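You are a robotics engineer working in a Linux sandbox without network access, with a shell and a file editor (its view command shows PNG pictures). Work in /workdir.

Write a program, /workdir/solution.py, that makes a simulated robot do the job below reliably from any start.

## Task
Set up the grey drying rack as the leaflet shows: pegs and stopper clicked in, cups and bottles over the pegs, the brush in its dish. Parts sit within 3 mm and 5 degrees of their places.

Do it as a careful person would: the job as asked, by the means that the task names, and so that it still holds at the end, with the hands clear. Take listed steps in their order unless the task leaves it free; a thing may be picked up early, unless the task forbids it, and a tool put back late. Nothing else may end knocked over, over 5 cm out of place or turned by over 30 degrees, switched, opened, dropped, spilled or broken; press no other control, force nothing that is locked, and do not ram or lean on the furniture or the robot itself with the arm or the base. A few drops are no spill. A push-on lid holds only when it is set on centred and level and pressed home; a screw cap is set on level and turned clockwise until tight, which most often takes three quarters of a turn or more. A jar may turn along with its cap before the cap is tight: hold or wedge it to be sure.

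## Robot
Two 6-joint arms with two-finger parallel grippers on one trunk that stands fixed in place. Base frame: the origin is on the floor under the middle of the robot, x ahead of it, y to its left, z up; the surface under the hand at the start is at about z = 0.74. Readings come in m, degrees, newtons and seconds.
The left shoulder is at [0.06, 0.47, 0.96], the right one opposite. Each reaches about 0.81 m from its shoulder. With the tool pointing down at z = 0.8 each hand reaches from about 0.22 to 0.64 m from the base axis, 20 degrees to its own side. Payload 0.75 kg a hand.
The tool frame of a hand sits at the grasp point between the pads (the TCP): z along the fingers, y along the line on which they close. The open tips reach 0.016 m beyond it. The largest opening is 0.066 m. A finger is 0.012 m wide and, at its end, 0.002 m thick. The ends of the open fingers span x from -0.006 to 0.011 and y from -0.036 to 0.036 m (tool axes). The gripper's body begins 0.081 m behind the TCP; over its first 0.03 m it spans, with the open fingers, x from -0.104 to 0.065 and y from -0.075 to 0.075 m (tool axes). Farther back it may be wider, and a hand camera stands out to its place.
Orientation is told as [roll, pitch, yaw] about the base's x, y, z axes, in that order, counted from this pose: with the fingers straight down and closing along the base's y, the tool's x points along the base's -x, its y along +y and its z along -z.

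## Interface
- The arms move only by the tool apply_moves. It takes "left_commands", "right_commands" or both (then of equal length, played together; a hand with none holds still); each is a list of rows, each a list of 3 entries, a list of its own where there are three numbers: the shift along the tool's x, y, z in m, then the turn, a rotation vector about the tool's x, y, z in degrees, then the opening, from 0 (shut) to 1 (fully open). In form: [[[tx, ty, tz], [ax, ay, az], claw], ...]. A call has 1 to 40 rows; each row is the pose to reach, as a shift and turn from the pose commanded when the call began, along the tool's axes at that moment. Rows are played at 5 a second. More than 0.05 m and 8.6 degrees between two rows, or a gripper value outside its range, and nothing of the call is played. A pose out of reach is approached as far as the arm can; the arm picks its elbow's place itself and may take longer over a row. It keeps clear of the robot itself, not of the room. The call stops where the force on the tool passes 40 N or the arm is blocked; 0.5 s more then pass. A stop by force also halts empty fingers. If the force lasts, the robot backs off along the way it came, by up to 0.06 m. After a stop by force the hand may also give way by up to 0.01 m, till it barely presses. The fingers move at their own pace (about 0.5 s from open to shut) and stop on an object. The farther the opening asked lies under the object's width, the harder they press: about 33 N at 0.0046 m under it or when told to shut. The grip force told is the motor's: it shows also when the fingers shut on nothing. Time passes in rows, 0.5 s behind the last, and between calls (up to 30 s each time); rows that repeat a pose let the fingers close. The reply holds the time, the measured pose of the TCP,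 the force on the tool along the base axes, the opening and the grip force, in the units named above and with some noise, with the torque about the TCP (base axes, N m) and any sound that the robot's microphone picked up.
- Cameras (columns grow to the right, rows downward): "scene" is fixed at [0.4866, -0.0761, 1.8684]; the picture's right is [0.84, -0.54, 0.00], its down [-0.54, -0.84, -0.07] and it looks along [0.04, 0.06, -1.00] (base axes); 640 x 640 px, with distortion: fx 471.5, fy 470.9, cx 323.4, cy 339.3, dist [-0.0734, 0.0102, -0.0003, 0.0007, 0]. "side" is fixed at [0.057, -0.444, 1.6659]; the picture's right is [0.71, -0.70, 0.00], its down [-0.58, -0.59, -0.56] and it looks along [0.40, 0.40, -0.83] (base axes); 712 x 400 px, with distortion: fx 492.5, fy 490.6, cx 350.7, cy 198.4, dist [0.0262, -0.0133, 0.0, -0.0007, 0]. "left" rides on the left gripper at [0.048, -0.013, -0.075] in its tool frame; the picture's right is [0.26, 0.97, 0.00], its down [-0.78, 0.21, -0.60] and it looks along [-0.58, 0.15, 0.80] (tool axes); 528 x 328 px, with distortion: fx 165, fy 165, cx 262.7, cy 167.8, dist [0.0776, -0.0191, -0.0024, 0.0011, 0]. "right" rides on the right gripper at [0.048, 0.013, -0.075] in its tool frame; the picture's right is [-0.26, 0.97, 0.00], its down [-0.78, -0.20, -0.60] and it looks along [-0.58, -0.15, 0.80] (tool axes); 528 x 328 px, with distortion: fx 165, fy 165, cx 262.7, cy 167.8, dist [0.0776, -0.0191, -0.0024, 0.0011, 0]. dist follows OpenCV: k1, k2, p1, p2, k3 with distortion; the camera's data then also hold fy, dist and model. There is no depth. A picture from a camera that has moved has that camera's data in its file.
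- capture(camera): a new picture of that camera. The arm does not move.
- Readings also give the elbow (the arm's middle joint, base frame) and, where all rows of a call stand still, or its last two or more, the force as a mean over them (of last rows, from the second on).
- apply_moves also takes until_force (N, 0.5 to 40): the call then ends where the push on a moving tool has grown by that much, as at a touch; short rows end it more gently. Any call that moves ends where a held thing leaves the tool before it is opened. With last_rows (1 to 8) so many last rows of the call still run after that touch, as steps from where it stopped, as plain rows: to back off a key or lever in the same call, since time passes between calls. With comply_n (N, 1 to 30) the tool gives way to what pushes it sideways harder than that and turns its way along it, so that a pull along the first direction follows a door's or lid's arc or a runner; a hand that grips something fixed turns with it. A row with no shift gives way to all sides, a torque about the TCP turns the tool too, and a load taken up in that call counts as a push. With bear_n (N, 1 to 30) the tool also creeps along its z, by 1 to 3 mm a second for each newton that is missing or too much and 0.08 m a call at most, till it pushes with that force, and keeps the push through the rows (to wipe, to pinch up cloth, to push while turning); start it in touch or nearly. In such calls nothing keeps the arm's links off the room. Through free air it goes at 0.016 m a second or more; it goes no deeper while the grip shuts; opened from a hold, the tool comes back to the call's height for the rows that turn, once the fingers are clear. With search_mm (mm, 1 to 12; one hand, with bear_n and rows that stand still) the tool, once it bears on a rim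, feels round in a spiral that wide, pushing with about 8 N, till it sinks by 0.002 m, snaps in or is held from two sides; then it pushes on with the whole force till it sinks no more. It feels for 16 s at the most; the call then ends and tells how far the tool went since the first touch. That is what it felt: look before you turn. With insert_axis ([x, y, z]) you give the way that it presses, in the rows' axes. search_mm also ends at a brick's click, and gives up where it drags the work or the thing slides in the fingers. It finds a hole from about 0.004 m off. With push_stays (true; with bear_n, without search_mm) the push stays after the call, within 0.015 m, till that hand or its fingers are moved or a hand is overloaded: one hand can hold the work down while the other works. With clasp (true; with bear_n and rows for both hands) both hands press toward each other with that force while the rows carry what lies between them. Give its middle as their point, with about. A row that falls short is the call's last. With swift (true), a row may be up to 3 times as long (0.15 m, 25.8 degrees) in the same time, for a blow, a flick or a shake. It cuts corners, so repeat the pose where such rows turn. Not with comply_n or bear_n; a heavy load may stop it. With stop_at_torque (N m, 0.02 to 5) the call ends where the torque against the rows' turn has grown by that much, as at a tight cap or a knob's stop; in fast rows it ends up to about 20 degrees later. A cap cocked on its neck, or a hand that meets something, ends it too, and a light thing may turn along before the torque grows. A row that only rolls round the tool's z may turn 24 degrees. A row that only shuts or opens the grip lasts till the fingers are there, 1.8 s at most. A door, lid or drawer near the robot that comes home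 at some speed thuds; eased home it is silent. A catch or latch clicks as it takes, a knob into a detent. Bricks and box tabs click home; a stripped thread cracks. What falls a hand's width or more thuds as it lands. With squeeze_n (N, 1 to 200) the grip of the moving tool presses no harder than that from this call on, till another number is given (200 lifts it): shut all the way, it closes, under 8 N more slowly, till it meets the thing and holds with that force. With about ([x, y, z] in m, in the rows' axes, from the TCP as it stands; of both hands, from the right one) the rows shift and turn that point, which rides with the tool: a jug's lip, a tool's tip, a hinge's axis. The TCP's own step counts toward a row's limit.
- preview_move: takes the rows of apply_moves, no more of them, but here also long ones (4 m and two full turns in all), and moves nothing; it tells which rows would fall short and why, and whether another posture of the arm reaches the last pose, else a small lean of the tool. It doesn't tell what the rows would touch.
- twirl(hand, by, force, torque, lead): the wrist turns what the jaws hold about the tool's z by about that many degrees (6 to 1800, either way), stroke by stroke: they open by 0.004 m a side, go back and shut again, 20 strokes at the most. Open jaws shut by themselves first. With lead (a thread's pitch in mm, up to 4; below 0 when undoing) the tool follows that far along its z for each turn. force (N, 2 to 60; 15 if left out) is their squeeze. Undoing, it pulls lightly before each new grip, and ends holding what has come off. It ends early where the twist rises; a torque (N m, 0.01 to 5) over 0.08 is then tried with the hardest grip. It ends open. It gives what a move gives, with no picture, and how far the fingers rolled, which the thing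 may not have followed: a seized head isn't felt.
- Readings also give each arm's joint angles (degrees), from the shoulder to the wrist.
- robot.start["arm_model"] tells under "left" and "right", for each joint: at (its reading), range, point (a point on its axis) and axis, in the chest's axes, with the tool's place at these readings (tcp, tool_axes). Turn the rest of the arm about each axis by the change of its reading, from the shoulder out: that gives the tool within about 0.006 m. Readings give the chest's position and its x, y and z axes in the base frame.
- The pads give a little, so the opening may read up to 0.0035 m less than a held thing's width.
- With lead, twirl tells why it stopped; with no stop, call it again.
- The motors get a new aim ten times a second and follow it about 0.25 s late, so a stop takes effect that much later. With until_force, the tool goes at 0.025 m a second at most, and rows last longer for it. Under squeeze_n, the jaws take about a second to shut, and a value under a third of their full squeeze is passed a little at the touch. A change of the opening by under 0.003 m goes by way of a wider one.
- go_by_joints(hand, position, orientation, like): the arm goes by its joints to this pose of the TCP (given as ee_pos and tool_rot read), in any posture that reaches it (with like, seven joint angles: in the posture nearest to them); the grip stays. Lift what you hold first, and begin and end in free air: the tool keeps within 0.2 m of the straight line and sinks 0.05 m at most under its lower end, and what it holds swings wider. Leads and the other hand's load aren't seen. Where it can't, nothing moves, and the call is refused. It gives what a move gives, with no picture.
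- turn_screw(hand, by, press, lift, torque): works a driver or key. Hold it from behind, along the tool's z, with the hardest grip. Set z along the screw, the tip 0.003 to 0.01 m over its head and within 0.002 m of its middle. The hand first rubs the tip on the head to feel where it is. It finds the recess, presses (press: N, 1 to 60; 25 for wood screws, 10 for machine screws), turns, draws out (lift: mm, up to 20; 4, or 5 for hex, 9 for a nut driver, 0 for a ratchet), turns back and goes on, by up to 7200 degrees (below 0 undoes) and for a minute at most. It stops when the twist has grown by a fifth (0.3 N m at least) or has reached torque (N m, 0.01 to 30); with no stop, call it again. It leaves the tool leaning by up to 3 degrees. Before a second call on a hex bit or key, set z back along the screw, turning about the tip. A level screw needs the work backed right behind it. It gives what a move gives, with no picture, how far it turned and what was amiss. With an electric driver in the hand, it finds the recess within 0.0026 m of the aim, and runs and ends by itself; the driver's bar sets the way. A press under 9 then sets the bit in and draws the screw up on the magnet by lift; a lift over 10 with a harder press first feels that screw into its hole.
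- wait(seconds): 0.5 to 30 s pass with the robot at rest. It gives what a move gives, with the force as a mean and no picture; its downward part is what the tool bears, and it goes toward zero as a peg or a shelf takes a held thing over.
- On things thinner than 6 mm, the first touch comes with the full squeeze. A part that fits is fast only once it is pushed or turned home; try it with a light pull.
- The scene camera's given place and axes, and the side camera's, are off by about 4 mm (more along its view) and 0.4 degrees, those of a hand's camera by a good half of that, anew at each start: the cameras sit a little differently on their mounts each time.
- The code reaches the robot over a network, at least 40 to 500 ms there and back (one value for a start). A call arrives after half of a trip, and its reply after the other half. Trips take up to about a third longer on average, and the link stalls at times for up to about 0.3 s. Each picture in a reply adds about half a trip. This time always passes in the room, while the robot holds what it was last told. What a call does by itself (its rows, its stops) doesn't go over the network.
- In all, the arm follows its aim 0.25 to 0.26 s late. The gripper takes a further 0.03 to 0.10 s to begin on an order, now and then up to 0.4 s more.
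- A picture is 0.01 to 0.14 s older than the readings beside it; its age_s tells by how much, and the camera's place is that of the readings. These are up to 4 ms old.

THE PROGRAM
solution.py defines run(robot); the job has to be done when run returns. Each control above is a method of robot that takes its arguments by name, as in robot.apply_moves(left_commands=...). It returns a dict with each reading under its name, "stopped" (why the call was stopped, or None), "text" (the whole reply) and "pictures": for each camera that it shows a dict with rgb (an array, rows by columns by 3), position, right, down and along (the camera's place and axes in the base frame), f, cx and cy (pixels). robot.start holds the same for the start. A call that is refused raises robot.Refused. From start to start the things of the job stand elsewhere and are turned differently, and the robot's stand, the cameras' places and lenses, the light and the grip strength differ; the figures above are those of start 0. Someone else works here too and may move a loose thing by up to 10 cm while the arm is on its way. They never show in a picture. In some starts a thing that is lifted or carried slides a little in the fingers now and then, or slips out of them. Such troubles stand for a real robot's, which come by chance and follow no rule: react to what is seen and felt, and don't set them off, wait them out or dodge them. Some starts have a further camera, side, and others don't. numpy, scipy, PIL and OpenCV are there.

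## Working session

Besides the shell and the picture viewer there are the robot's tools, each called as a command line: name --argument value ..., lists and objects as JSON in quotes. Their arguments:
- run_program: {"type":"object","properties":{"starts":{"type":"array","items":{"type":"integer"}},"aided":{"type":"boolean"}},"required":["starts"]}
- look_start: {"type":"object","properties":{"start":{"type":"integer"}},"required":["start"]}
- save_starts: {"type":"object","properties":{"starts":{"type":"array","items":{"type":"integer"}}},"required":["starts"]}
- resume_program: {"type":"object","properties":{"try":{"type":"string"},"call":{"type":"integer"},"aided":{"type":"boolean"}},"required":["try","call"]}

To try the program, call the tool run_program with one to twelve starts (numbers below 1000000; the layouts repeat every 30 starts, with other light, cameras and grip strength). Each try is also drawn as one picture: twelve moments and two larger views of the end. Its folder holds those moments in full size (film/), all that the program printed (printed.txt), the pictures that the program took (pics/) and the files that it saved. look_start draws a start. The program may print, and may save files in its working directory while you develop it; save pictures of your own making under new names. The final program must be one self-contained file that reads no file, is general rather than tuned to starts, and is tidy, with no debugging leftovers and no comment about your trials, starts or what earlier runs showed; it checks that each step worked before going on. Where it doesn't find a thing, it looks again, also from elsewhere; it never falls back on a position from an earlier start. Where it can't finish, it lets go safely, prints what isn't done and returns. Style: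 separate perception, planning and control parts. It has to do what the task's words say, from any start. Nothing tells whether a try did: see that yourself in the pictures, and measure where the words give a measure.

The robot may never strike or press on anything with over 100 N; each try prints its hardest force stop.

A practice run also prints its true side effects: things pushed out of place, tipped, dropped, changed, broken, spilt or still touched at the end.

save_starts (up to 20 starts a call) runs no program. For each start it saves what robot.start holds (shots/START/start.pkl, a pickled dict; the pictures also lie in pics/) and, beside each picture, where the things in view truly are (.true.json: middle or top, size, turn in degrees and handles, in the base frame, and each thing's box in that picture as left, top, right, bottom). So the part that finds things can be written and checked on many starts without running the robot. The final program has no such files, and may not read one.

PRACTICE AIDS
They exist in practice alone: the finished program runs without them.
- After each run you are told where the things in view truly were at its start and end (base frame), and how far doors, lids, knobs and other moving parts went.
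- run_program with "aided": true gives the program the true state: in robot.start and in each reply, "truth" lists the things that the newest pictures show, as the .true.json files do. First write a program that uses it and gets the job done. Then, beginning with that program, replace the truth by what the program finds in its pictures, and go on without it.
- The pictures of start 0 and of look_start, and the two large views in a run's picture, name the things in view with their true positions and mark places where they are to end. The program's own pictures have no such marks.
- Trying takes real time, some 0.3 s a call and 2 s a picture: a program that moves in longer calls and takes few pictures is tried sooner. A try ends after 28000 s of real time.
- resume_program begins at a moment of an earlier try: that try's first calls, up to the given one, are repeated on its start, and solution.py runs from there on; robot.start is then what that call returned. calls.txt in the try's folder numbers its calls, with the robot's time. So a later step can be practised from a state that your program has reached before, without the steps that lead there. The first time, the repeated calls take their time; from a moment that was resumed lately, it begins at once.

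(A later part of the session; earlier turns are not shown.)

```bash
cd /workdir; wc -l src/*.py; cat src/00_head.py src/05_model.py src/10_geometry.py
```

```text
    13 src/00_head.py
   102 src/05_model.py
   182 src/10_geometry.py
   299 src/20_vision.py
   102 src/22_things.py
   145 src/23_scene.py
    69 src/25_calib.py
   107 src/27_world.py
   246 src/30_plan.py
   195 src/40_control.py
   434 src/45_skills.py
   264 src/50_job.py
  2158 total
"""Sets up the drying rack as its leaflet shows.

The rack is drawn close so that both arms can work on it, is fitted out part by part in the
leaflet's order, and is pushed back. The scene camera tells where things are; the hand cameras,
calibrated on the rack, guide each grasp and each insertion, and check the result.
"""

import cv2
import numpy as np
from scipy.optimize import least_squares
from scipy.spatial.transform import Rotation


# ----------------------------------------------------------------------------
# What the things look like (metres)
# ----------------------------------------------------------------------------

TABLE_Z = 0.74
TRAY_Z = 0.744
TABLE = np.array([[0.17, -0.62], [0.82, 0.62]])

BRIGHT = (0.33, 0.34, 0.33)
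DARK = (-0.33, -0.34, -0.33)
WHITE = [(0.0, 0.3, 0.7)]
PALE = (-400, 400, -1, 0.15, 0.48)
RACK_GREY = np.array([79.0, 85.0, 91.0])


class Shape:
    """A turned solid.

    profile: (radius, height) pairs in mm from the foot up.
    contrast: mixes of red, green and blue in which it stands out from what is around it.
    colour: its ranges of hue and saturation, and its least brightness.
    grip: the height at which it is gripped, and how far that lies beyond the TCP, in mm."""

    def __init__(self, name, profile, contrast, colour=None, grip=(0, 0)):
        self.name, self.contrast, self.colour = name, contrast, colour
        self.profile = np.array(profile, float) / 1000
        self.grip_height, self.grip_depth = np.array(grip, float) / 1000
        self.radius, self.height = self.profile.max(0)
        self.grip_width = 2 * np.interp(self.grip_height, self.profile[:, 1], self.profile[:, 0])
        self.lying_lean = min(range(80, 116), key=lambda lean: self.depth_under(0.45 * self.height, lean))
        self.tipping_lean = np.degrees(np.arctan2(self.profile[0, 0], 0.45 * self.height))

    def depth_under(self, height, lean):
        """How far its lowest point lies under the point of its axis at some height, when it leans so."""
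        r, z = self.profile.T
        return np.max(r * np.sin(np.radians(lean)) + (height - z) * np.cos(np.radians(lean)))


CUP = [(28, 0), (25, 54), (22.5, 57)]
BOTTLE = [(24, 0), (24, 19.5), (28.5, 27), (28.3, 138), (25.3, 141)]
SHORT_PEG = Shape("short peg", [(21, 0), (21, 1), (17, 8), (9.3, 9), (8.2, 40), (5.3, 44)],
                  WHITE, PALE, (29, 3))
TALL_PEG = Shape("tall peg", [(16.5, 0), (16.5, 1), (12.8, 8), (8.7, 9), (7.4, 90), (5.2, 94.3)],
                 [(-0.4, 1, -0.6)], (72, 110, 0.42, 1.1, 0.15), (55, 0))
STOPPER = Shape("stopper", [(8.7, 0), (8.7, 7.9), (13, 8), (13, 18.5), (10.3, 21.5)],
                [(1, -0.7, -0.3)], (-8, 11, 0.58, 1.1, 0.22), (16, 10))
DISH = Shape("dish", [(26, 0), (28.8, 2.6), (28.8, 24.5)], WHITE, PALE, (19, 7))
BRUSH = Shape("brush", [(22, 0), (20.5, 22), (21.6, 23), (21.6, 32.3), (19, 33.7), (10.4, 37.6), (10.6, 44),
                        (15.8, 50), (15.7, 61.6), (11.2, 66)],
              [(-0.6, 1.8, -1.2), (0.7, 0.1, -0.9), (0.3, 0.5, -0.3)], (30.5, 43, 0.39, 0.78, 0.22), (56, 6))
ORANGE_CUP = Shape("orange cup", CUP, [(1, -0.3, -0.7), (0.7, 0, 0)], (12, 33, 0.55, 1.1, 0.2), (44, 2))
YELLOW_CUP = Shape("yellow cup", CUP, [(0.3, 0.7, -1), (0.3, 0.4, 0)], (39.5, 64, 0.45, 1.1, 0.2), (44, 2))
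BLUE_CUP = Shape("blue cup", CUP, [(-1, 0, 1), (0, 0, 0.7)], (200, 230, 0.34, 1.1, 0.12), (44, 2))
PINK_BOTTLE = Shape("pink bottle", BOTTLE, [(1, -1, 0), (0.5, 0, 0)], (322, 358, 0.22, 0.64, 0.25), (108, 0))
PURPLE_BOTTLE = Shape("purple bottle", BOTTLE, [(0, -1, 1), (0, 0, 0.5)], (250, 290, 0.3, 1.1, 0.15), (108, 0))

# The rack's frame lies in the middle of its ribbed floor, x away from the robot and y to its left.
RACK_FLOOR = 0.0135
RACK_HALF = np.array([0.127, 0.165])
RACK_RIM = 0.005
RIB_PITCH = 0.01256
RIB_WIDTH = 0.0015
STUD = Shape("stud", [(4.9, 0), (4.9, 10.3), (3.5, 11.8)], [BRIGHT])
DRAIN = Shape("drain", [(16, 0), (16, 10)], [BRIGHT])
RING = Shape("ring", [(33, 0), (33, 5)], [BRIGHT])
STUDS = np.array([[-85, 120], [-85, 38], [-85, -44], [-3, 120], [-3, 38], [-3, -44], [81, 115], [81, 15]]) / 1000
DRAIN_AT = np.array([-0.060, -0.122])
RING_AT = np.array([0.074, -0.115])
WALL = 0.003
# How much each kind counts as a mark of the rack that it stands on.
LANDMARKS = {STUD: 1.0, SHORT_PEG: 1.0, TALL_PEG: 1.0, STOPPER: 1.0, ORANGE_CUP: 0.15, YELLOW_CUP: 0.15,
             BLUE_CUP: 0.15, PINK_BOTTLE: 0.1, PURPLE_BOTTLE: 0.1}

# The leaflet's steps: each part with its place on the rack.
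LEAFLET = ([(SHORT_PEG, (*STUDS[k], 0)) for k in (5, 2, 4, 1, 3, 0)]
           + [(TALL_PEG, (*STUDS[k], 0)) for k in (7, 6)]
           + [(STOPPER, (*DRAIN_AT, 0.002)), (DISH, (*RING_AT, 0))]
           + [(cup, (*STUDS[k], 0)) for cup, k in ((YELLOW_CUP, 3), (BLUE_CUP, 4), (ORANGE_CUP, 5),
                                                   (ORANGE_CUP, 0), (YELLOW_CUP, 1), (BLUE_CUP, 2))]
           + [(BRUSH, (*RING_AT, 0.0045)), (PINK_BOTTLE, (*STUDS[6], 0)), (PURPLE_BOTTLE, (*STUDS[7], 0))])

# For each kind: how high above its seat it passes over what it goes on, and where it must be in line.
WAY_IN = {SHORT_PEG: (0.015, 0.015), TALL_PEG: (0.015, 0.015), STOPPER: (0.011, 0.011), DISH: (0.012, 0.009),
          BRUSH: (0.027, 0.005), ORANGE_CUP: (0.05, 0.011), YELLOW_CUP: (0.05, 0.011), BLUE_CUP: (0.05, 0.011),
          PINK_BOTTLE: (0.1, 0.011), PURPLE_BOTTLE: (0.1, 0.011)}
# For what clicks in: how high it sits once started, and the height and finger gap at which it is pressed.
CLICK = {SHORT_PEG: (0.0095, 0.0085, 0.024), TALL_PEG: (0.0095, 0.0085, 0.021), STOPPER: (0.0052, 0.0215, 0.008)}

# A finger in the tool's frame, y counted outwards from its pad: knee, tip (two corners) and root.
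FINGER_EDGE = np.array([[17.2, 23.5, -31.0], [8.6, 0.1, 16.0], [-2.0, 0.2, 16.2], [-22.0, 5.6, -40.0]]) / 1000
FINGER_HULLS = [np.array(corners) / 1000 for corners in (
    [[8.6, 0, 16], [-2, 0, 16], [19, 27, -38], [20, 0, -40], [-22, 5, -40], [-20, 27, -40], [-28, 5, -62], [20, 0, -62]],
    [[x, y, z] for y in (1, 24) for x, z in ((17, -38), (25, -44), (28.5, -51), (27, -60), (5, -75), (-25, -60))])]

# The gripper's body as boxes in the tool's frame: rail, camera, the bracket opposite it, and wrist.
HAND_BOXES = [((-0.033, -0.077, -0.125), (0.033, 0.077, -0.080)), ((0.03, -0.028, -0.115), (0.067, 0.028, -0.068)),
              ((-0.106, -0.028, -0.13), (-0.03, 0.028, -0.080)), ((-0.05, -0.04, -0.23), (0.05, 0.04, -0.125))]
FULL_GAP = 0.066
PAD_MIDDLE = 0.0025
TIP_MIDDLE, TIP_CORNER = np.array([0.0033, 0, 0.016]), np.array([0.0076, 0, 0.016])
PLATFORM_EDGE, PLATFORM_Z = 0.168, 0.83
LEAFLET_FOOT, LEAFLET_SLOPE, LEAFLET_HALF = 0.728, 0.58, 0.24
# ----------------------------------------------------------------------------
# Geometry
# ----------------------------------------------------------------------------

UP = np.array([0.0, 0.0, 1.0])
TOOL_DOWN = np.diag([-1.0, 1.0, -1.0])


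def unit(v):
    v = np.asarray(v, float)
    return v / np.maximum(np.linalg.norm(v, axis=-1, keepdims=True), 1e-12)


def rot(vector):
    """Rotation matrix of a rotation vector (radians)."""
    return cv2.Rodrigues(np.asarray(vector, float))[0]


def rotvec(matrix):
    return Rotation.from_matrix(matrix).as_rotvec()


def rot_z(degrees):
    return rot([0.0, 0.0, np.radians(degrees)])


def rot_between(a, b):
    """The smallest rotation that turns unit vector a into unit vector b."""
    axis = np.cross(a, b)
    size = np.linalg.norm(axis)
    if size < 1e-9:
        return np.eye(3) if a @ b > 0 else rot(np.pi * unit(np.cross(a, [0.6, 0.7, 0.4])))
    return rot(axis / size * np.arctan2(size, a @ b))


def angle_between(a, b):
    return float(np.degrees(np.arccos(np.clip(unit(a) @ unit(b), -1.0, 1.0))))


def heading(v):
    return float(np.degrees(np.arctan2(v[1], v[0])))


def wrap(degrees):
    return (degrees + 180.0) % 360.0 - 180.0


def box_corners(low, high):
    return np.stack(np.meshgrid(*zip(low, high)), -1).reshape(-1, 3)


class Pose:
    """A rigid frame: origin p, and axes in the columns of R."""

    def __init__(self, p=(0.0, 0.0, 0.0), R=None):
        self.p = np.array(p, float)
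        self.R = np.eye(3) if R is None else np.array(R, float)

    def __matmul__(self, other):
        return Pose(self.p + self.R @ other.p, self.R @ other.R)

    def inverse(self):
        return Pose(-self.R.T @ self.p, self.R.T)

    def apply(self, points):
        return np.asarray(points, float) @ self.R.T + self.p

    def shifted(self, shift):
        return Pose(self.p + shift, self.R)

    def raised(self, height):
        return Pose(self.p + height * UP, self.R)

    def nudged(self, step):
        """Shifted by step[:3], and turned about its own origin by step[3:]."""
        return Pose(self.p + step[:3], rot(step[3:]) @ self.R)

    def step_to(self, other):
        return np.r_[other.p - self.p, rotvec(other.R @ self.R.T)]

    @property
    def axis(self):
        return self.R[:, 2]

    @property
    def lean(self):
        return angle_between(self.axis, UP)

    @property
    def yaw(self):
        return heading(self.R[:, 0])


def leaning(lean, towards):
    """Axes of a thing whose top leans towards a heading."""
    return rot_z(towards) @ rot([0.0, np.radians(lean), 0.0])


def untwisted(pose):
    """The pose of a turned solid without any twist about its axis; a lean too small to be sure of is dropped."""
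    return Pose(pose.p, leaning(pose.lean, heading(pose.axis)) if pose.lean > 4 else None)


def resting(shape, point, lean, towards):
    """The pose of a leaning thing that touches the ground with its middle over a point of it."""
    R = leaning(lean, towards) if lean else np.eye(3)
    return Pose(point + shape.depth_under(shape.height / 2, lean) * UP - shape.height / 2 * R[:, 2], R)


def middle_of(shape, pose):
    return pose.p + pose.axis * shape.height / 2


def turn_between(A, B):
    """The angle between sets of axes, in degrees."""
    return np.degrees(np.arccos(np.clip((np.sum(A * B, (-2, -1)) - 1) / 2, -1.0, 1.0)))


def tool_axes(azimuth, tilt):
    """Tool pointing down, then leaning out by tilt towards azimuth; its jaws close level."""
    return rot_z(azimuth) @ rot([0.0, -np.radians(tilt), 0.0]) @ TOOL_DOWN


def axes_of_reading(angles):
    return Rotation.from_euler("xyz", angles, degrees=True).as_matrix() @ TOOL_DOWN


def reading_of_axes(R):
    return Rotation.from_matrix(R @ TOOL_DOWN).as_euler("xyz", degrees=True)


class Chain:
    """Forward and inverse kinematics of one arm, from the model that the robot reports."""

    MOVING = [0, 1, 3, 4, 5, 6]

    def __init__(self, start, side):
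        model = start["arm_model"][side]
        chest = Pose(start["chest position"], np.array(start["chest axes"]).T)
        self.rest = np.radians(model["at"])[self.MOVING]
        self.limits = np.radians(model["range"])[self.MOVING]
        self.points = chest.apply(model["point"])[self.MOVING]
        self.axes = unit(np.array(model["axis"])[self.MOVING] @ chest.R.T)
        axes = Rotation.from_matrix(np.array(model["tool_axes"]).T).as_matrix()
        self.tool = chest @ Pose(model["tcp"], axes)
        self.shoulder = self.points[1]
        self.hand_length = np.linalg.norm(self.tool.p - self.points[4])

    def _links(self, q):
        R, t = np.eye(3), np.zeros(3)
        axes, points = [], []
        for axis, point, turn in zip(self.axes, self.points, q - self.rest):
            axes.append(R @ axis)
            points.append(R @ point + t)
            r = rot(axis * turn)
            t = t + R @ (point - r @ point)
            R = R @ r
        return Pose(t, R) @ self.tool, np.array(axes), np.array(points)

    def joint_places(self, q):
        return self._links(q)[2]

    def forward(self, q):
        """The tool's pose and its Jacobian."""
        pose, axes, points = self._links(q)
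        return pose, np.vstack([np.cross(axes, pose.p - points).T, axes.T])

    def inverse(self, goal, seed):
        """Joint angles near seed that reach goal, or come as close as they can."""
        q = np.array(seed, float)
        for _ in range(40):
            pose, J = self.forward(q)
            error = pose.step_to(goal)
            if np.abs(error).max() < 1e-6:
                break
            step = np.linalg.solve(J.T @ J + 1e-6 * np.eye(6), J.T @ error)
            q += step * min(1.0, 0.3 / max(np.abs(step).max(), 1e-9))
        return q

    def stretch(self, pose):
        """Distance from the shoulder to the wrist."""
        return np.linalg.norm(pose.p - self.hand_length * pose.axis - self.shoulder)
```

```bash
cd /workdir; cat src/30_plan.py
```

```text
# ----------------------------------------------------------------------------
# Planning: grasps and paths that are within reach and clear of things
# ----------------------------------------------------------------------------

LONGEST_STRETCH = 0.594
EASY_STRETCH = 0.565
EASY_TILT = 18
HOVER = 0.012
MIDDLE_SPOTS = [(0.29, y) for y in (0.0, -0.04, 0.04, -0.07, 0.07)]
SIDE_SPOTS = np.array([(0.31, 0.29), (0.31, 0.39), (0.26, 0.26), (0.33, 0.48)])
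TABLE_SPOTS = [*SIDE_SPOTS, *SIDE_SPOTS * [1, -1], (0.29, 0.0), (0.215, 0.0)]


def edge_points(corners, spacing):
    """Points spread over the lines between all pairs of corners."""
    points = np.vstack([np.linspace(a, b, 2 + int(np.linalg.norm(b - a) / spacing))
                        for i, a in enumerate(corners) for b in corners[:i]])
    return points[np.unique(np.rint(points / spacing), axis=0, return_index=True)[1]]


FINGER_POINTS = np.vstack([edge_points(hull, 0.008) for hull in FINGER_HULLS] + FINGER_HULLS)
BODY_POINTS = np.vstack([np.vstack([edge_points(box_corners(*box), 0.014), box_corners(*box)]) for box in HAND_BOXES])


def hand_points(gap):
    return np.vstack([BODY_POINTS] + [FINGER_POINTS * flip + shift for flip, shift in finger_sides(gap)])


def solid_points(shape):
    heights = np.union1d(shape.profile[:, 1], np.arange(0, shape.height, 0.015))
    return np.vstack([circle(np.interp(z, *shape.profile.T[::-1]), z, 12) for z in heights])


def distance_to_things(points, things):
    """The least distance from some points to the (shape, pose) pairs; zero where they touch."""
    least, low, high = 1.0, points.min(0), points.max(0)
    for shape, pose in things:
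        middle = pose.p + pose.axis * shape.height / 2
        if np.linalg.norm(middle - np.clip(middle, low, high)) > np.hypot(shape.radius, shape.height / 2) + 0.04:
            continue
        local = pose.inverse().apply(points)
        r, z = np.hypot(local[:, :1], local[:, 1:2]), local[:, 2:]
        lower, upper = shape.profile[:-1], shape.profile[1:]
        beside = np.maximum(r - np.maximum(lower[:, 0], upper[:, 0]), 0)
        beyond = np.maximum(np.maximum(z - upper[:, 1], lower[:, 1] - z), 0)
        least = min(least, float(np.hypot(beside, beyond).min()))
    return least


def distance_to_room(points):
    """The least distance from some points to the robot's platform and the leaflet, less a margin."""
    x, y, z = points.T
    platform = np.maximum(x - PLATFORM_EDGE, z - PLATFORM_Z)
    leaflet = np.maximum((LEAFLET_FOOT + LEAFLET_SLOPE * (z - TABLE_Z) - x) * 0.86, np.abs(y) - LEAFLET_HALF)
    return float(min(platform.min(), leaflet.min())) - 0.008


def room_for(points, poses, things):
    """The least clearance of points that ride with the tool through some poses."""
    placed = [pose.apply(points) for pose in poses]
    return min(min(distance_to_things(p, things), distance_to_room(p)) for p in placed)


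def between(a, b, shares):
    step = a.step_to(b)
    return [a.nudged(share * step) for share in shares]


def along(waypoints, spacing=0.02):
    """Poses close together on the straight lines through some waypoints."""
    poses = []
    for a, b in zip(waypoints, waypoints[1:]):
        step = a.step_to(b)
        count = 1 + int((np.linalg.norm(step[:3]) + 0.1 * np.linalg.norm(step[3:])) / spacing)
        poses += between(a, b, np.arange(1, count + 1) / count)
    return poses


def backed_off(pose, distance):
    return pose.shifted(-distance * pose.axis)


def grasp_pose(shape, pose, azimuth, tilt):
    """The tool's pose for holding a thing; azimuth and tilt are counted in the thing's own frame."""
    R = pose.R @ tool_axes(azimuth, tilt)
    depth = max(shape.grip_depth, 0.0195 - shape.depth_under(shape.grip_height, pose.lean))
    return Pose(pose.p + shape.grip_height * pose.axis - R @ [PAD_MIDDLE, 0, depth], R)


def stand_off(shape, tilt):
    """How far back from its grasp the fingertips are clear of a thing."""
    c, s = np.cos(np.radians(tilt)), np.sin(np.radians(tilt))
    end = shape.height - shape.grip_height if c > 0 else shape.grip_height
    return 0.018 - shape.grip_depth + min((end + 0.014) / max(abs(c), 0.01), (shape.radius + 0.014) / max(abs(s), 0.01))


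def opening_for(shape, fallen):
    """How wide the fingers are as they come to a thing; a fallen one may lie close to others."""
    return min(FULL_GAP, shape.grip_width + 0.02) if fallen else FULL_GAP


def easy_axes(arm, point, swing=0):
    """The attitude in which an arm most easily holds its tool at a point, swung round by some degrees."""
    return tool_axes(heading(point - arm.chain.shoulder) + swing, EASY_TILT)


class Transfer:
    """How one arm takes a thing to a target pose."""

    def __init__(self, arm, tilt, take_azimuth, put_azimuth, target, cost=0.0):
        self.arm, self.tilt, self.take_azimuth, self.put_azimuth = arm, tilt, take_azimuth, put_azimuth
        self.target, self.cost = target, cost


class GraspPlanner:
    """Finds ways to handle one part among the others; swing varies them from one attempt to the next."""

    TILTS = sorted(range(-150, 151, 5), key=lambda tilt: abs(tilt - EASY_TILT))
    AZIMUTHS = np.arange(-180, 180, 15)
    SPINS = np.array([rot_z(azimuth) for azimuth in AZIMUTHS])

    def __init__(self, world, shape, thing=None, swing=0):
        self.world, self.shape, self.swing = world, shape, swing
        self.things = world.obstacles(thing)

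    def clear_of_ground(self, points, tool):
        placed = tool.apply(points)
        return np.all(placed[:, 2] - self.world.ground_at(placed) > 0.0025 - 0.1 * points[:, 2])

    def best_azimuth(self, arm, pose, tilt, lift, bound=np.inf, fallen=False):
        """The cheapest way to hold the part at a pose with this tilt: (cost, azimuth), or None if none is under bound."""
        points = hand_points(opening_for(self.shape, fallen))
        first = 0 if pose.lean > 1 else heading(pose.p - arm.chain.shoulder)
        axes = pose.R @ self.SPINS @ tool_axes(first, tilt)
        turn, swung = (turn_between(axes, easy_axes(arm, pose.p, swing)) for swing in (0, self.swing))
        pitch, roll = np.degrees(np.arctan2(-axes[:, 2, 0], -axes[:, 2, 2])), 57.3 * axes[:, 2, 1]
        costs = (swung / 45) ** 2 + ((pitch - EASY_TILT) / 36) ** 2 + (roll / 15) ** 2
        costs[(turn > 136) | (pitch < (-36 if fallen else -16)) | (pitch > 61) | (np.abs(roll) > 35)] = np.inf
        best = None
        for cost, azimuth in sorted(zip(costs, first + self.AZIMUTHS)):
            if cost >= bound:
                break
            grasp = grasp_pose(self.shape, pose, azimuth, tilt)
            poses = [grasp, backed_off(grasp, stand_off(self.shape, tilt) / 2), grasp.raised(lift)]
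            stretch = max(map(arm.stretch, poses))
            if stretch > LONGEST_STRETCH or not self.clear_of_ground(points, grasp) or not arm.reaches(grasp):
                continue
            room = room_for(points, poses, self.things)
            cost += (max(stretch - EASY_STRETCH, 0) / 0.02) ** 2 + (max(0.016 - room, 0) / 0.006) ** 2
            if room > 0.003 and cost < bound:
                best, bound = (cost, azimuth), cost
        return best

    def transfer(self, arms, source, targets, lift=0.03):
        """The cheapest Transfer from a pose to one of some others, or None; lift is how far it is lowered at the end."""
        best, bound = None, np.inf
        for arm, tilt in ((arm, tilt) for arm in arms for tilt in self.TILTS):
            take = self.best_azimuth(arm, source, tilt, 0.05, bound, source.lean > 1)
            for target in targets if take else ():
                put = self.best_azimuth(arm, target, tilt, lift, bound - take[0])
                if put:
                    bound = take[0] + put[0]
                    best = Transfer(arm, tilt, take[1], put[1], target, bound)
        return best

    def has_room(self, pose, room):
        points = pose.apply(solid_points(self.shape))
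        return (distance_to_things(points, self.things) > room and distance_to_room(points) > 0
                and not self.world.over_rack(points, 0.012).any())

    def free_spots(self, spots):
        """Upright poses at those of some places on the table that are well clear of everything."""
        return [pose for pose in (Pose([x, y, TABLE_Z]) for x, y in spots) if self.has_room(pose, 0.035)]

    def any_spots(self):
        """Upright poses where parts as wide as this one have stood before, and on the bare table."""
        vacated = [thing.pose for thing in self.world.vacated[::-1] if thing.shape.radius >= self.shape.radius]
        return [pose for pose in vacated if self.has_room(pose, 0.012)][:5] + self.free_spots(TABLE_SPOTS)

    def righting(self, arms, source):
        """A Transfer that stands a fallen part up, or lets it go so nearly upright that it rights itself."""
        spots = self.any_spots()
        return self.transfer(arms, source, spots) or self.transfer(arms, source, [
            resting(self.shape, spot.p, self.shape.tipping_lean / 2, heading(spot.p - arm.chain.shoulder) + turn)
            for spot in spots for arm in arms for turn in (0, -45, 45)])

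    def laying_ready(self, arms, source):
        """A Transfer that lays a fallen part down so that a second grip can right it."""
        for turn, spot in ((turn, spot) for turn in (0, -45, 45, -90, 90) for spot in self.any_spots()):
            arm = min(arms, key=lambda arm: np.linalg.norm(spot.p - arm.chain.shoulder))
            target = resting(self.shape, spot.p, self.shape.lying_lean, heading(spot.p - arm.chain.shoulder) + turn)
            plan = self.has_room(target, 0.025) and self.transfer(arms, source, [target])
            if plan and self.righting([arm], target):
                return plan
        return None

    def looks(self, arms, pose):
        """Up to three (arm, tool pose) pairs for a slanting look at the part, each from another side."""
        middle, looks = middle_of(self.shape, pose), []
        arms = sorted(arms, key=lambda arm: np.linalg.norm(middle - arm.chain.shoulder))
        for arm, turn in ((arm, turn) for arm in arms for turn in (0, -40, 40)):
            for tilt, away in ((25, 0.08), (45, 0.08), (10, 0.1), (25, 0.14), (45, 0.14)):
                R = tool_axes(heading(middle - arm.chain.shoulder) + self.swing + turn, tilt)
                look = Pose(middle - R @ [0.015, 0, away + self.shape.height / 3], R)
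                if (arm.stretch(look) < LONGEST_STRETCH and arm.reaches(look)
                        and room_for(hand_points(FULL_GAP), [look], self.things) > 0.012):
                    looks.append((arm, look))
                    break
        return looks[:3]


def in_way_of_rack(shape, pose, start, goal):
    """Whether the rack would meet a thing as it slides from start to goal."""
    return any(np.all(np.abs(rack.inverse().apply(pose.p)[:2]) < RACK_HALF + shape.radius + [0.025, 0.005])
               for rack in along([start, goal])) and pose.p[2] < TRAY_Z - 0.002


def within_reach(arm, pose):
    """The pose, drawn towards the shoulder as far as its reach demands."""
    inward = unit((arm.chain.shoulder - pose.p) * [1, 1, 0])
    while arm.stretch(pose) > LONGEST_STRETCH + 0.002 and pose.p[2] < 1.3:
        pose = pose.shifted(0.002 * inward)
    return pose


def plan_route(arm, start, goal, points, lowest, things):
    """Waypoints from start to goal, up, across and down, no higher than clearance demands.

    points ride with the tool; none of them may cross below the height lowest."""
    legs = [start, goal]
    halfway = between(start, goal, [0.5])[0]
    if turn_between(halfway.R, easy_axes(arm, halfway.p)) > 125:    # the wrist cannot roll round that way
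        legs.insert(1, Pose(halfway.p, easy_axes(arm, halfway.p)))
    floor = lowest - min(pose.apply(points)[:, 2].min() - pose.p[2] for pose in [start] + along(legs, 0.05))
    ends = min(room_for(points, [start, goal], things), 0.02)
    best, best_room = None, -1.0
    for height in floor + np.arange(0, 0.21, 0.015):
        over = [within_reach(arm, pose.raised(max(height - pose.p[2], 0))) for pose in legs]
        crossing = along(over)
        away = [pose for pose in crossing if min(np.linalg.norm(pose.p - end.p) for end in (over[0], over[-1])) > 0.04]
        room = min(room_for(points, over + crossing, things) + 0.02 - ends, room_for(points, away, things) if away else 1)
        if room > best_room + 0.001:
            best, best_room = over + [goal], room
        if room > 0.018:
            break
    return best
```

```bash
cd /workdir; cat src/40_control.py src/27_world.py
```

```text
# ----------------------------------------------------------------------------
# Control: soft arms with friction, steered by their readings
# ----------------------------------------------------------------------------

SAG = np.radians([0.0, -1.27, -0.45, 0.0, 0.0, 0.0])    # command minus reading, midway through the slack
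SLACK = np.radians([0.1, 0.68, 0.15, 0.08, 0.08, 0.08])
FAST, STEADY, SLOW = 0.16, 0.09, 0.03                   # metres a second
ROW_TIME = 0.2
CREEP = 0.4                                             # outwards, for each metre that it is held up


class Arm:
    """One arm: what it reads, what it was last told, and where it truly is."""

    def __init__(self, start, side):
        self.side, self.sign = side, 1 if side == "left" else -1
        self.chain = Chain(start, side)
        mount = self.reading(start).inverse() @ stated_pose(start["pictures"][side])
        self.calibration = Calibration(self.chain, mount)
        self.read(start)
        self.aim, self.sag, self.opening = self.q.copy(), SAG.copy(), 1.0

    def reading(self, reply):
        return Pose(reply[self.side + "_ee_pos"], axes_of_reading(reply[self.side + "_tool_rot"]))

    def read(self, reply):
        seed = np.radians(reply[self.side + "_joint angles"])[Chain.MOVING]
        self.q = self.chain.inverse(self.reading(reply), seed)
        self.gap = reply[self.side + "_finger_gap"]

    @property
    def pose(self):
        return self.calibration.tool(self.q)

    def stretch(self, pose):
        return self.chain.stretch(pose.shifted(-self.calibration.base))

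    def reaches(self, pose):
        """Whether the pose lies within the joints' ranges, with the wrist bent the usual way."""
        seed = self.chain.rest.copy()
        seed[0] += np.radians(wrap(heading(pose.p - self.chain.shoulder) - heading(self.chain.tool.p - self.chain.shoulder))
                              ) * np.sign(self.chain.axes[0, 2])
        q = self.chain.inverse(pose, seed)
        return (np.all((q > self.chain.limits[:, 0] + 0.08) & (q < self.chain.limits[:, 1] - 0.08))
                and abs(q[3]) < np.pi / 2 and q[4] > 0.15 and np.abs(self.chain.forward(q)[0].step_to(pose)).max() < 1e-4)

    def aims_along(self, path):
        """Joint commands that lead through true poses, each joint's slack being taken up where it turns round."""
        q, lead, aims = self.q, self.aim - self.q, []
        for pose in path:
            target = self.calibration.joints_for(pose, q)
            sag = SAG + (self.sag - SAG) * np.exp(-np.abs(target - self.q).max() / 0.3)
            lead = np.clip(lead + sag - self.sag + 12 * (target - q), sag - SLACK, sag + SLACK)
            aims.append(target + lead)
            q, self.sag = target, sag
        return aims

    def learn_slack(self, before, last_step):
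        """After a free move, note where in its slack each joint has come to rest."""
        lead = self.aim - self.q
        moved = (np.abs(self.q - before) > 0.002) & ((self.q - before) * last_step > 0)
        self.sag = np.where(moved, lead - np.sign(last_step) * SLACK, np.clip(self.sag, lead - SLACK, lead + SLACK))

    def forget_command(self):
        """After a stop the robot has taken a new aim near where the arm is."""
        self.sag = SAG.copy()
        self.aim = self.q + SAG

    def rows_to(self, aims):
        base = self.chain.forward(self.aim)[0].inverse()
        steps = [base @ self.chain.forward(aim)[0] for aim in aims]
        return [[step.p.tolist(), np.degrees(rotvec(step.R)).tolist(), self.opening] for step in steps]


def timed(start, waypoints, speed):
    """One pose a row through the waypoints, starting and ending each leg gently."""
    poses = []
    for a, b in zip([start] + waypoints, waypoints):
        step = a.step_to(b)
        length = max(np.linalg.norm(step[:3]), 0.3 * np.linalg.norm(step[3:]))
        if length > 0.0005 or b is waypoints[-1]:
            count = 1 + int(1.3 * length / (speed * ROW_TIME))
            t = np.arange(1, count + 1) / count
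            poses += between(a, b, 0.4 * t + 0.6 * t * t * (3 - 2 * t))
    return poses


class Rig:
    """The robot's arms and cameras."""

    def __init__(self, robot):
        self.robot = robot
        self.left, self.right = self.arms = [Arm(robot.start, side) for side in ("left", "right")]
        self.gains = {}
        self.scene_shift = np.zeros(3)
        self.clicked = False

    def take_in(self, reply):
        for arm in self.arms:
            arm.read(reply)
        self.clicked |= any(line.startswith("heard") and ("snap" in line or "click" in line)
                            for line in reply["text"].splitlines())

    def picture(self, camera):
        return self.robot.capture(camera=camera)["pictures"][camera]

    def scene_view(self):
        picture = self.picture("scene")
        view = View(picture, stated_pose(picture).shifted(self.scene_shift), self.gains.get("scene", 1.0))
        for arm in self.arms:
            blind_arm(view, arm.chain, arm.q)
        return view

    def hand_view(self, arm):
        picture = self.picture(arm.side)
        arm.q = arm.chain.inverse(stated_pose(picture) @ arm.calibration.stated_mount.inverse(), arm.q)
        view = View(picture, arm.calibration.camera(arm.q), self.gains.get(arm.side, 1.0))
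        blind_fingers(view, arm.pose, arm.gap)
        return view

    def go_by_joints(self, arm, pose):
        """Go to a pose as the motors read it, after which the arm's command is known."""
        try:
            self.take_in(self.robot.go_by_joints(hand=arm.side, position=pose.p.tolist(),
                                                 orientation=reading_of_axes(pose.R).tolist()))
            arm.aim, arm.sag = arm.chain.inverse(pose, arm.q), SAG.copy()
        except self.robot.Refused:
            arm.forget_command()

    def play(self, aims):
        """Play joint commands, given for each arm that moves; tell why it stopped, if it did."""
        count = max(map(len, aims.values()))
        aims = {arm: own + own[-1:] * (count - len(own)) for arm, own in aims.items()}
        aims = self.spaced(aims)
        for first in range(0, len(next(iter(aims.values()))), 40):
            part = {arm: own[first:first + 40] for arm, own in aims.items()}
            try:
                reply = self.robot.apply_moves(**{arm.side + "_commands": arm.rows_to(own) for arm, own in part.items()})
            except self.robot.Refused as refusal:
                return f"was refused its move ({refusal})"
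            self.take_in(reply)
            for arm, own in part.items():
                arm.aim = own[-1]
            if reply["stopped"] or "short by" in reply["text"]:
                for arm in part:
                    arm.forget_command()
                return f"has stopped ({reply['stopped'] or 'out of reach'})"
        return None

    @staticmethod
    def spaced(aims):
        """The same commands, with rows put in where two lie too far apart for one step."""
        pieces = 1
        for arm, own in aims.items():
            poses = [arm.chain.forward(q)[0] for q in [arm.aim] + own]
            steps = np.array([a.step_to(b) for a, b in zip(poses, poses[1:])])
            size = np.maximum(np.linalg.norm(steps[:, :3], axis=1) / 0.046, np.linalg.norm(steps[:, 3:], axis=1) / 0.135)
            pieces = np.maximum(pieces, 1 + size.astype(int))
        return {arm: [a + (b - a) * (k + 1) / n for a, b, n in zip([arm.aim] + own, own, pieces) for k in range(n)]
                for arm, own in aims.items()}

    def move_together(self, routes, speed=FAST, free=True):
        """Lead each given arm through its true waypoints; free tells that nothing will hold it up."""
        before = {arm: arm.q for arm in routes}
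        paths = {arm: timed(arm.pose, waypoints, speed) for arm, waypoints in routes.items()}
        aims = {arm: arm.aims_along(path) for arm, path in paths.items()}
        last = {arm: own[-1] - ([arm.aim] + own)[-2] for arm, own in aims.items()}
        stopped = self.play({arm: own + own[-1:] for arm, own in aims.items()})
        if free and not stopped:
            for arm in routes:
                arm.learn_slack(before[arm], last[arm])
        return stopped

    def move(self, arm, *waypoints, speed=FAST, free=True):
        return self.move_together({arm: list(waypoints)}, speed, free)

    def settle(self, arm, goal, across=0.001, height=0.002, tries=5):
        """Correct until the tool is this close to goal; tell whether it is."""
        for attempt in range(tries + 1):
            miss = arm.pose.step_to(goal)
            if np.hypot(*miss[:2]) < across and abs(miss[2]) < height and np.linalg.norm(miss[3:]) < 0.015:
                return True
            if attempt < tries:
                self.move(arm, goal, speed=SLOW)
        return False

    def bear_down(self, arm, goal, contact):
        """Aim at a goal that lies below a contact at the given height, allowing for the arm's outward creep."""
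        inward = unit((arm.chain.shoulder - goal.p) * [1, 1, 0])
        return self.move(arm, goal.shifted(CREEP * max(contact - goal.p[2], 0) * inward), speed=SLOW, free=False)

    def set_gap(self, arm, gap):
        """Move the fingers, the joints resting in the middle of their slack so that they do not creep."""
        arm.opening = float(np.clip(gap / FULL_GAP, 0, 1))
        return self.play({arm: [arm.q + arm.sag] * 3})
class Thing:
    """A loose part, where it was last seen."""

    def __init__(self, shape, pose):
        self.shape, self.pose = shape, pose

    @property
    def fallen(self):
        return self.pose.lean > 1

    @property
    def middle(self):
        return middle_of(self.shape, self.pose)


class World:
    """What is known of the table: the rack, what is on it, and the parts still loose."""

    def __init__(self):
        self.rack = None
        self.fitted = []
        self.loose = []
        self.vacated = []       # parts as they stood before they were taken
        self.dismissed = []     # what seemed to be a part, but was not there at a closer look

    def on_rack(self):
        """The (shape, pose on the rack) of all that can be seen standing on it."""
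        layers = [(STUD, on_rack(xy)) for xy in STUDS] + [(DRAIN, on_rack(DRAIN_AT)), (RING, on_rack(RING_AT))] + self.fitted
        return [(shape, seat) for k, (shape, seat) in enumerate(layers)
                if not any(np.linalg.norm((seat.p - other.p)[:2]) < 0.01 and above.radius > shape.radius
                           for above, other in layers[k + 1:])]

    def place_of(self, seat):
        """The pose of an upright part on a seat of the rack."""
        return Pose(self.rack.apply(seat.p))

    def loose_things(self, but=None):
        return [(thing.shape, thing.pose) for thing in self.loose if thing is not but]

    def obstacles(self, but=None):
        return [(shape, self.place_of(seat)) for shape, seat in self.on_rack()] + self.loose_things(but)

    def over_rack(self, points, margin=0.0):
        local = (np.asarray(points)[..., :2] - self.rack.p[:2]) @ self.rack.R[:2, :2]
        return np.all(np.abs(local) < RACK_HALF + margin, -1)

    def ground_at(self, points):
        """The height of the rack's floor, a tray or the table under some points."""
        points = np.asarray(points)
        on_tray = (points[..., 0] > 0.39) & (np.abs(points[..., 1]) > 0.19)
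        return np.where(self.over_rack(points), TABLE_Z + RACK_FLOOR, np.where(on_tray, TRAY_Z, TABLE_Z))

    def steps_left(self):
        return [(shape, Pose(place)) for shape, place in LEAFLET
                if not any(shape is other and np.linalg.norm(place - seat.p) < 0.02 for other, seat in self.fitted)]

    def loose_of(self, shape):
        """The loose parts of a kind; of these only the ones on the rack or fallen, if there are any."""
        things = sorted((thing for thing in self.loose if thing.shape is shape), key=lambda thing: thing.pose.p[0])
        return [thing for thing in things if self.over_rack(thing.middle) or thing.fallen][:1] or things

    def fit(self, thing, seat):
        self.loose.remove(thing)
        self.fitted.append((thing.shape, seat))

    def unfit(self, shape, seat):
        """Count a fitted part as loose again."""
        self.fitted = [item for item in self.fitted if item[1] is not seat]
        self.loose.append(Thing(shape, self.place_of(seat)))

    def vacate(self, thing):
        """A part has been taken up; where it stood upright on the table there is now a known free spot."""
        self.loose.remove(thing)
        if not thing.fallen and not self.over_rack(thing.pose.p):
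            self.vacated.append(thing)

    def dismiss(self, thing):
        self.loose.remove(thing)
        self.dismissed.append(thing)

    def survey(self, view, adding=False):
        """Find the loose parts afresh in a picture, keeping those that it cannot show, or only add to them."""
        missing = [shape for shape, _ in self.steps_left()]
        covers = {shape: cover_of(view, [(other, self.place_of(seat)) for other, seat in self.fitted
                                         if other.colour == shape.colour or other not in (SHORT_PEG, TALL_PEG, DISH)], 1)
                  for shape in missing}
        kept = [(100.0 if adding else 0.1, thing) for thing in self.loose if thing.shape in covers
                and (adding or agreement(view, thing.shape, thing.pose, covers[thing.shape])[1] < 0.7)]
        self.loose = []
        self._admit(missing, kept + [(rating, Thing(shape, pose)) for shape, cover in covers.items()
                                     for rating, pose in find_standing(view, shape, cover, self.ground_at)])
        for shape in dict.fromkeys(missing):
            cover = covers[shape] | cover_of(view, self.loose_things(), 1)
            found = [find_fallen(view, shape, xy, cover, self.ground_at)
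                     for xy in candidates(view, shape, TRAY_Z + shape.radius, cover)[:4]]
            self._admit(missing, [(rating, Thing(shape, pose)) for rating, pose in found])

    def _admit(self, missing, found):
        """Of some (rating, thing) pairs take in the best, as far as such parts are missing and have room."""
        for rating, thing in sorted(found, key=lambda item: -item[0] * item[1].shape.radius ** 2):
            apart = lambda other: np.linalg.norm((thing.middle - other.middle)[:2])
            if (rating > 0 and thing.shape in missing
                    and all(apart(other) > 0.01 for other in self.dismissed if other.shape is thing.shape)
                    and all(apart(other) > (0.01 if thing.fallen else thing.shape.radius + other.shape.radius - 0.008)
                            for other in self.loose)):
                missing.remove(thing.shape)
                self.loose.append(thing)
```

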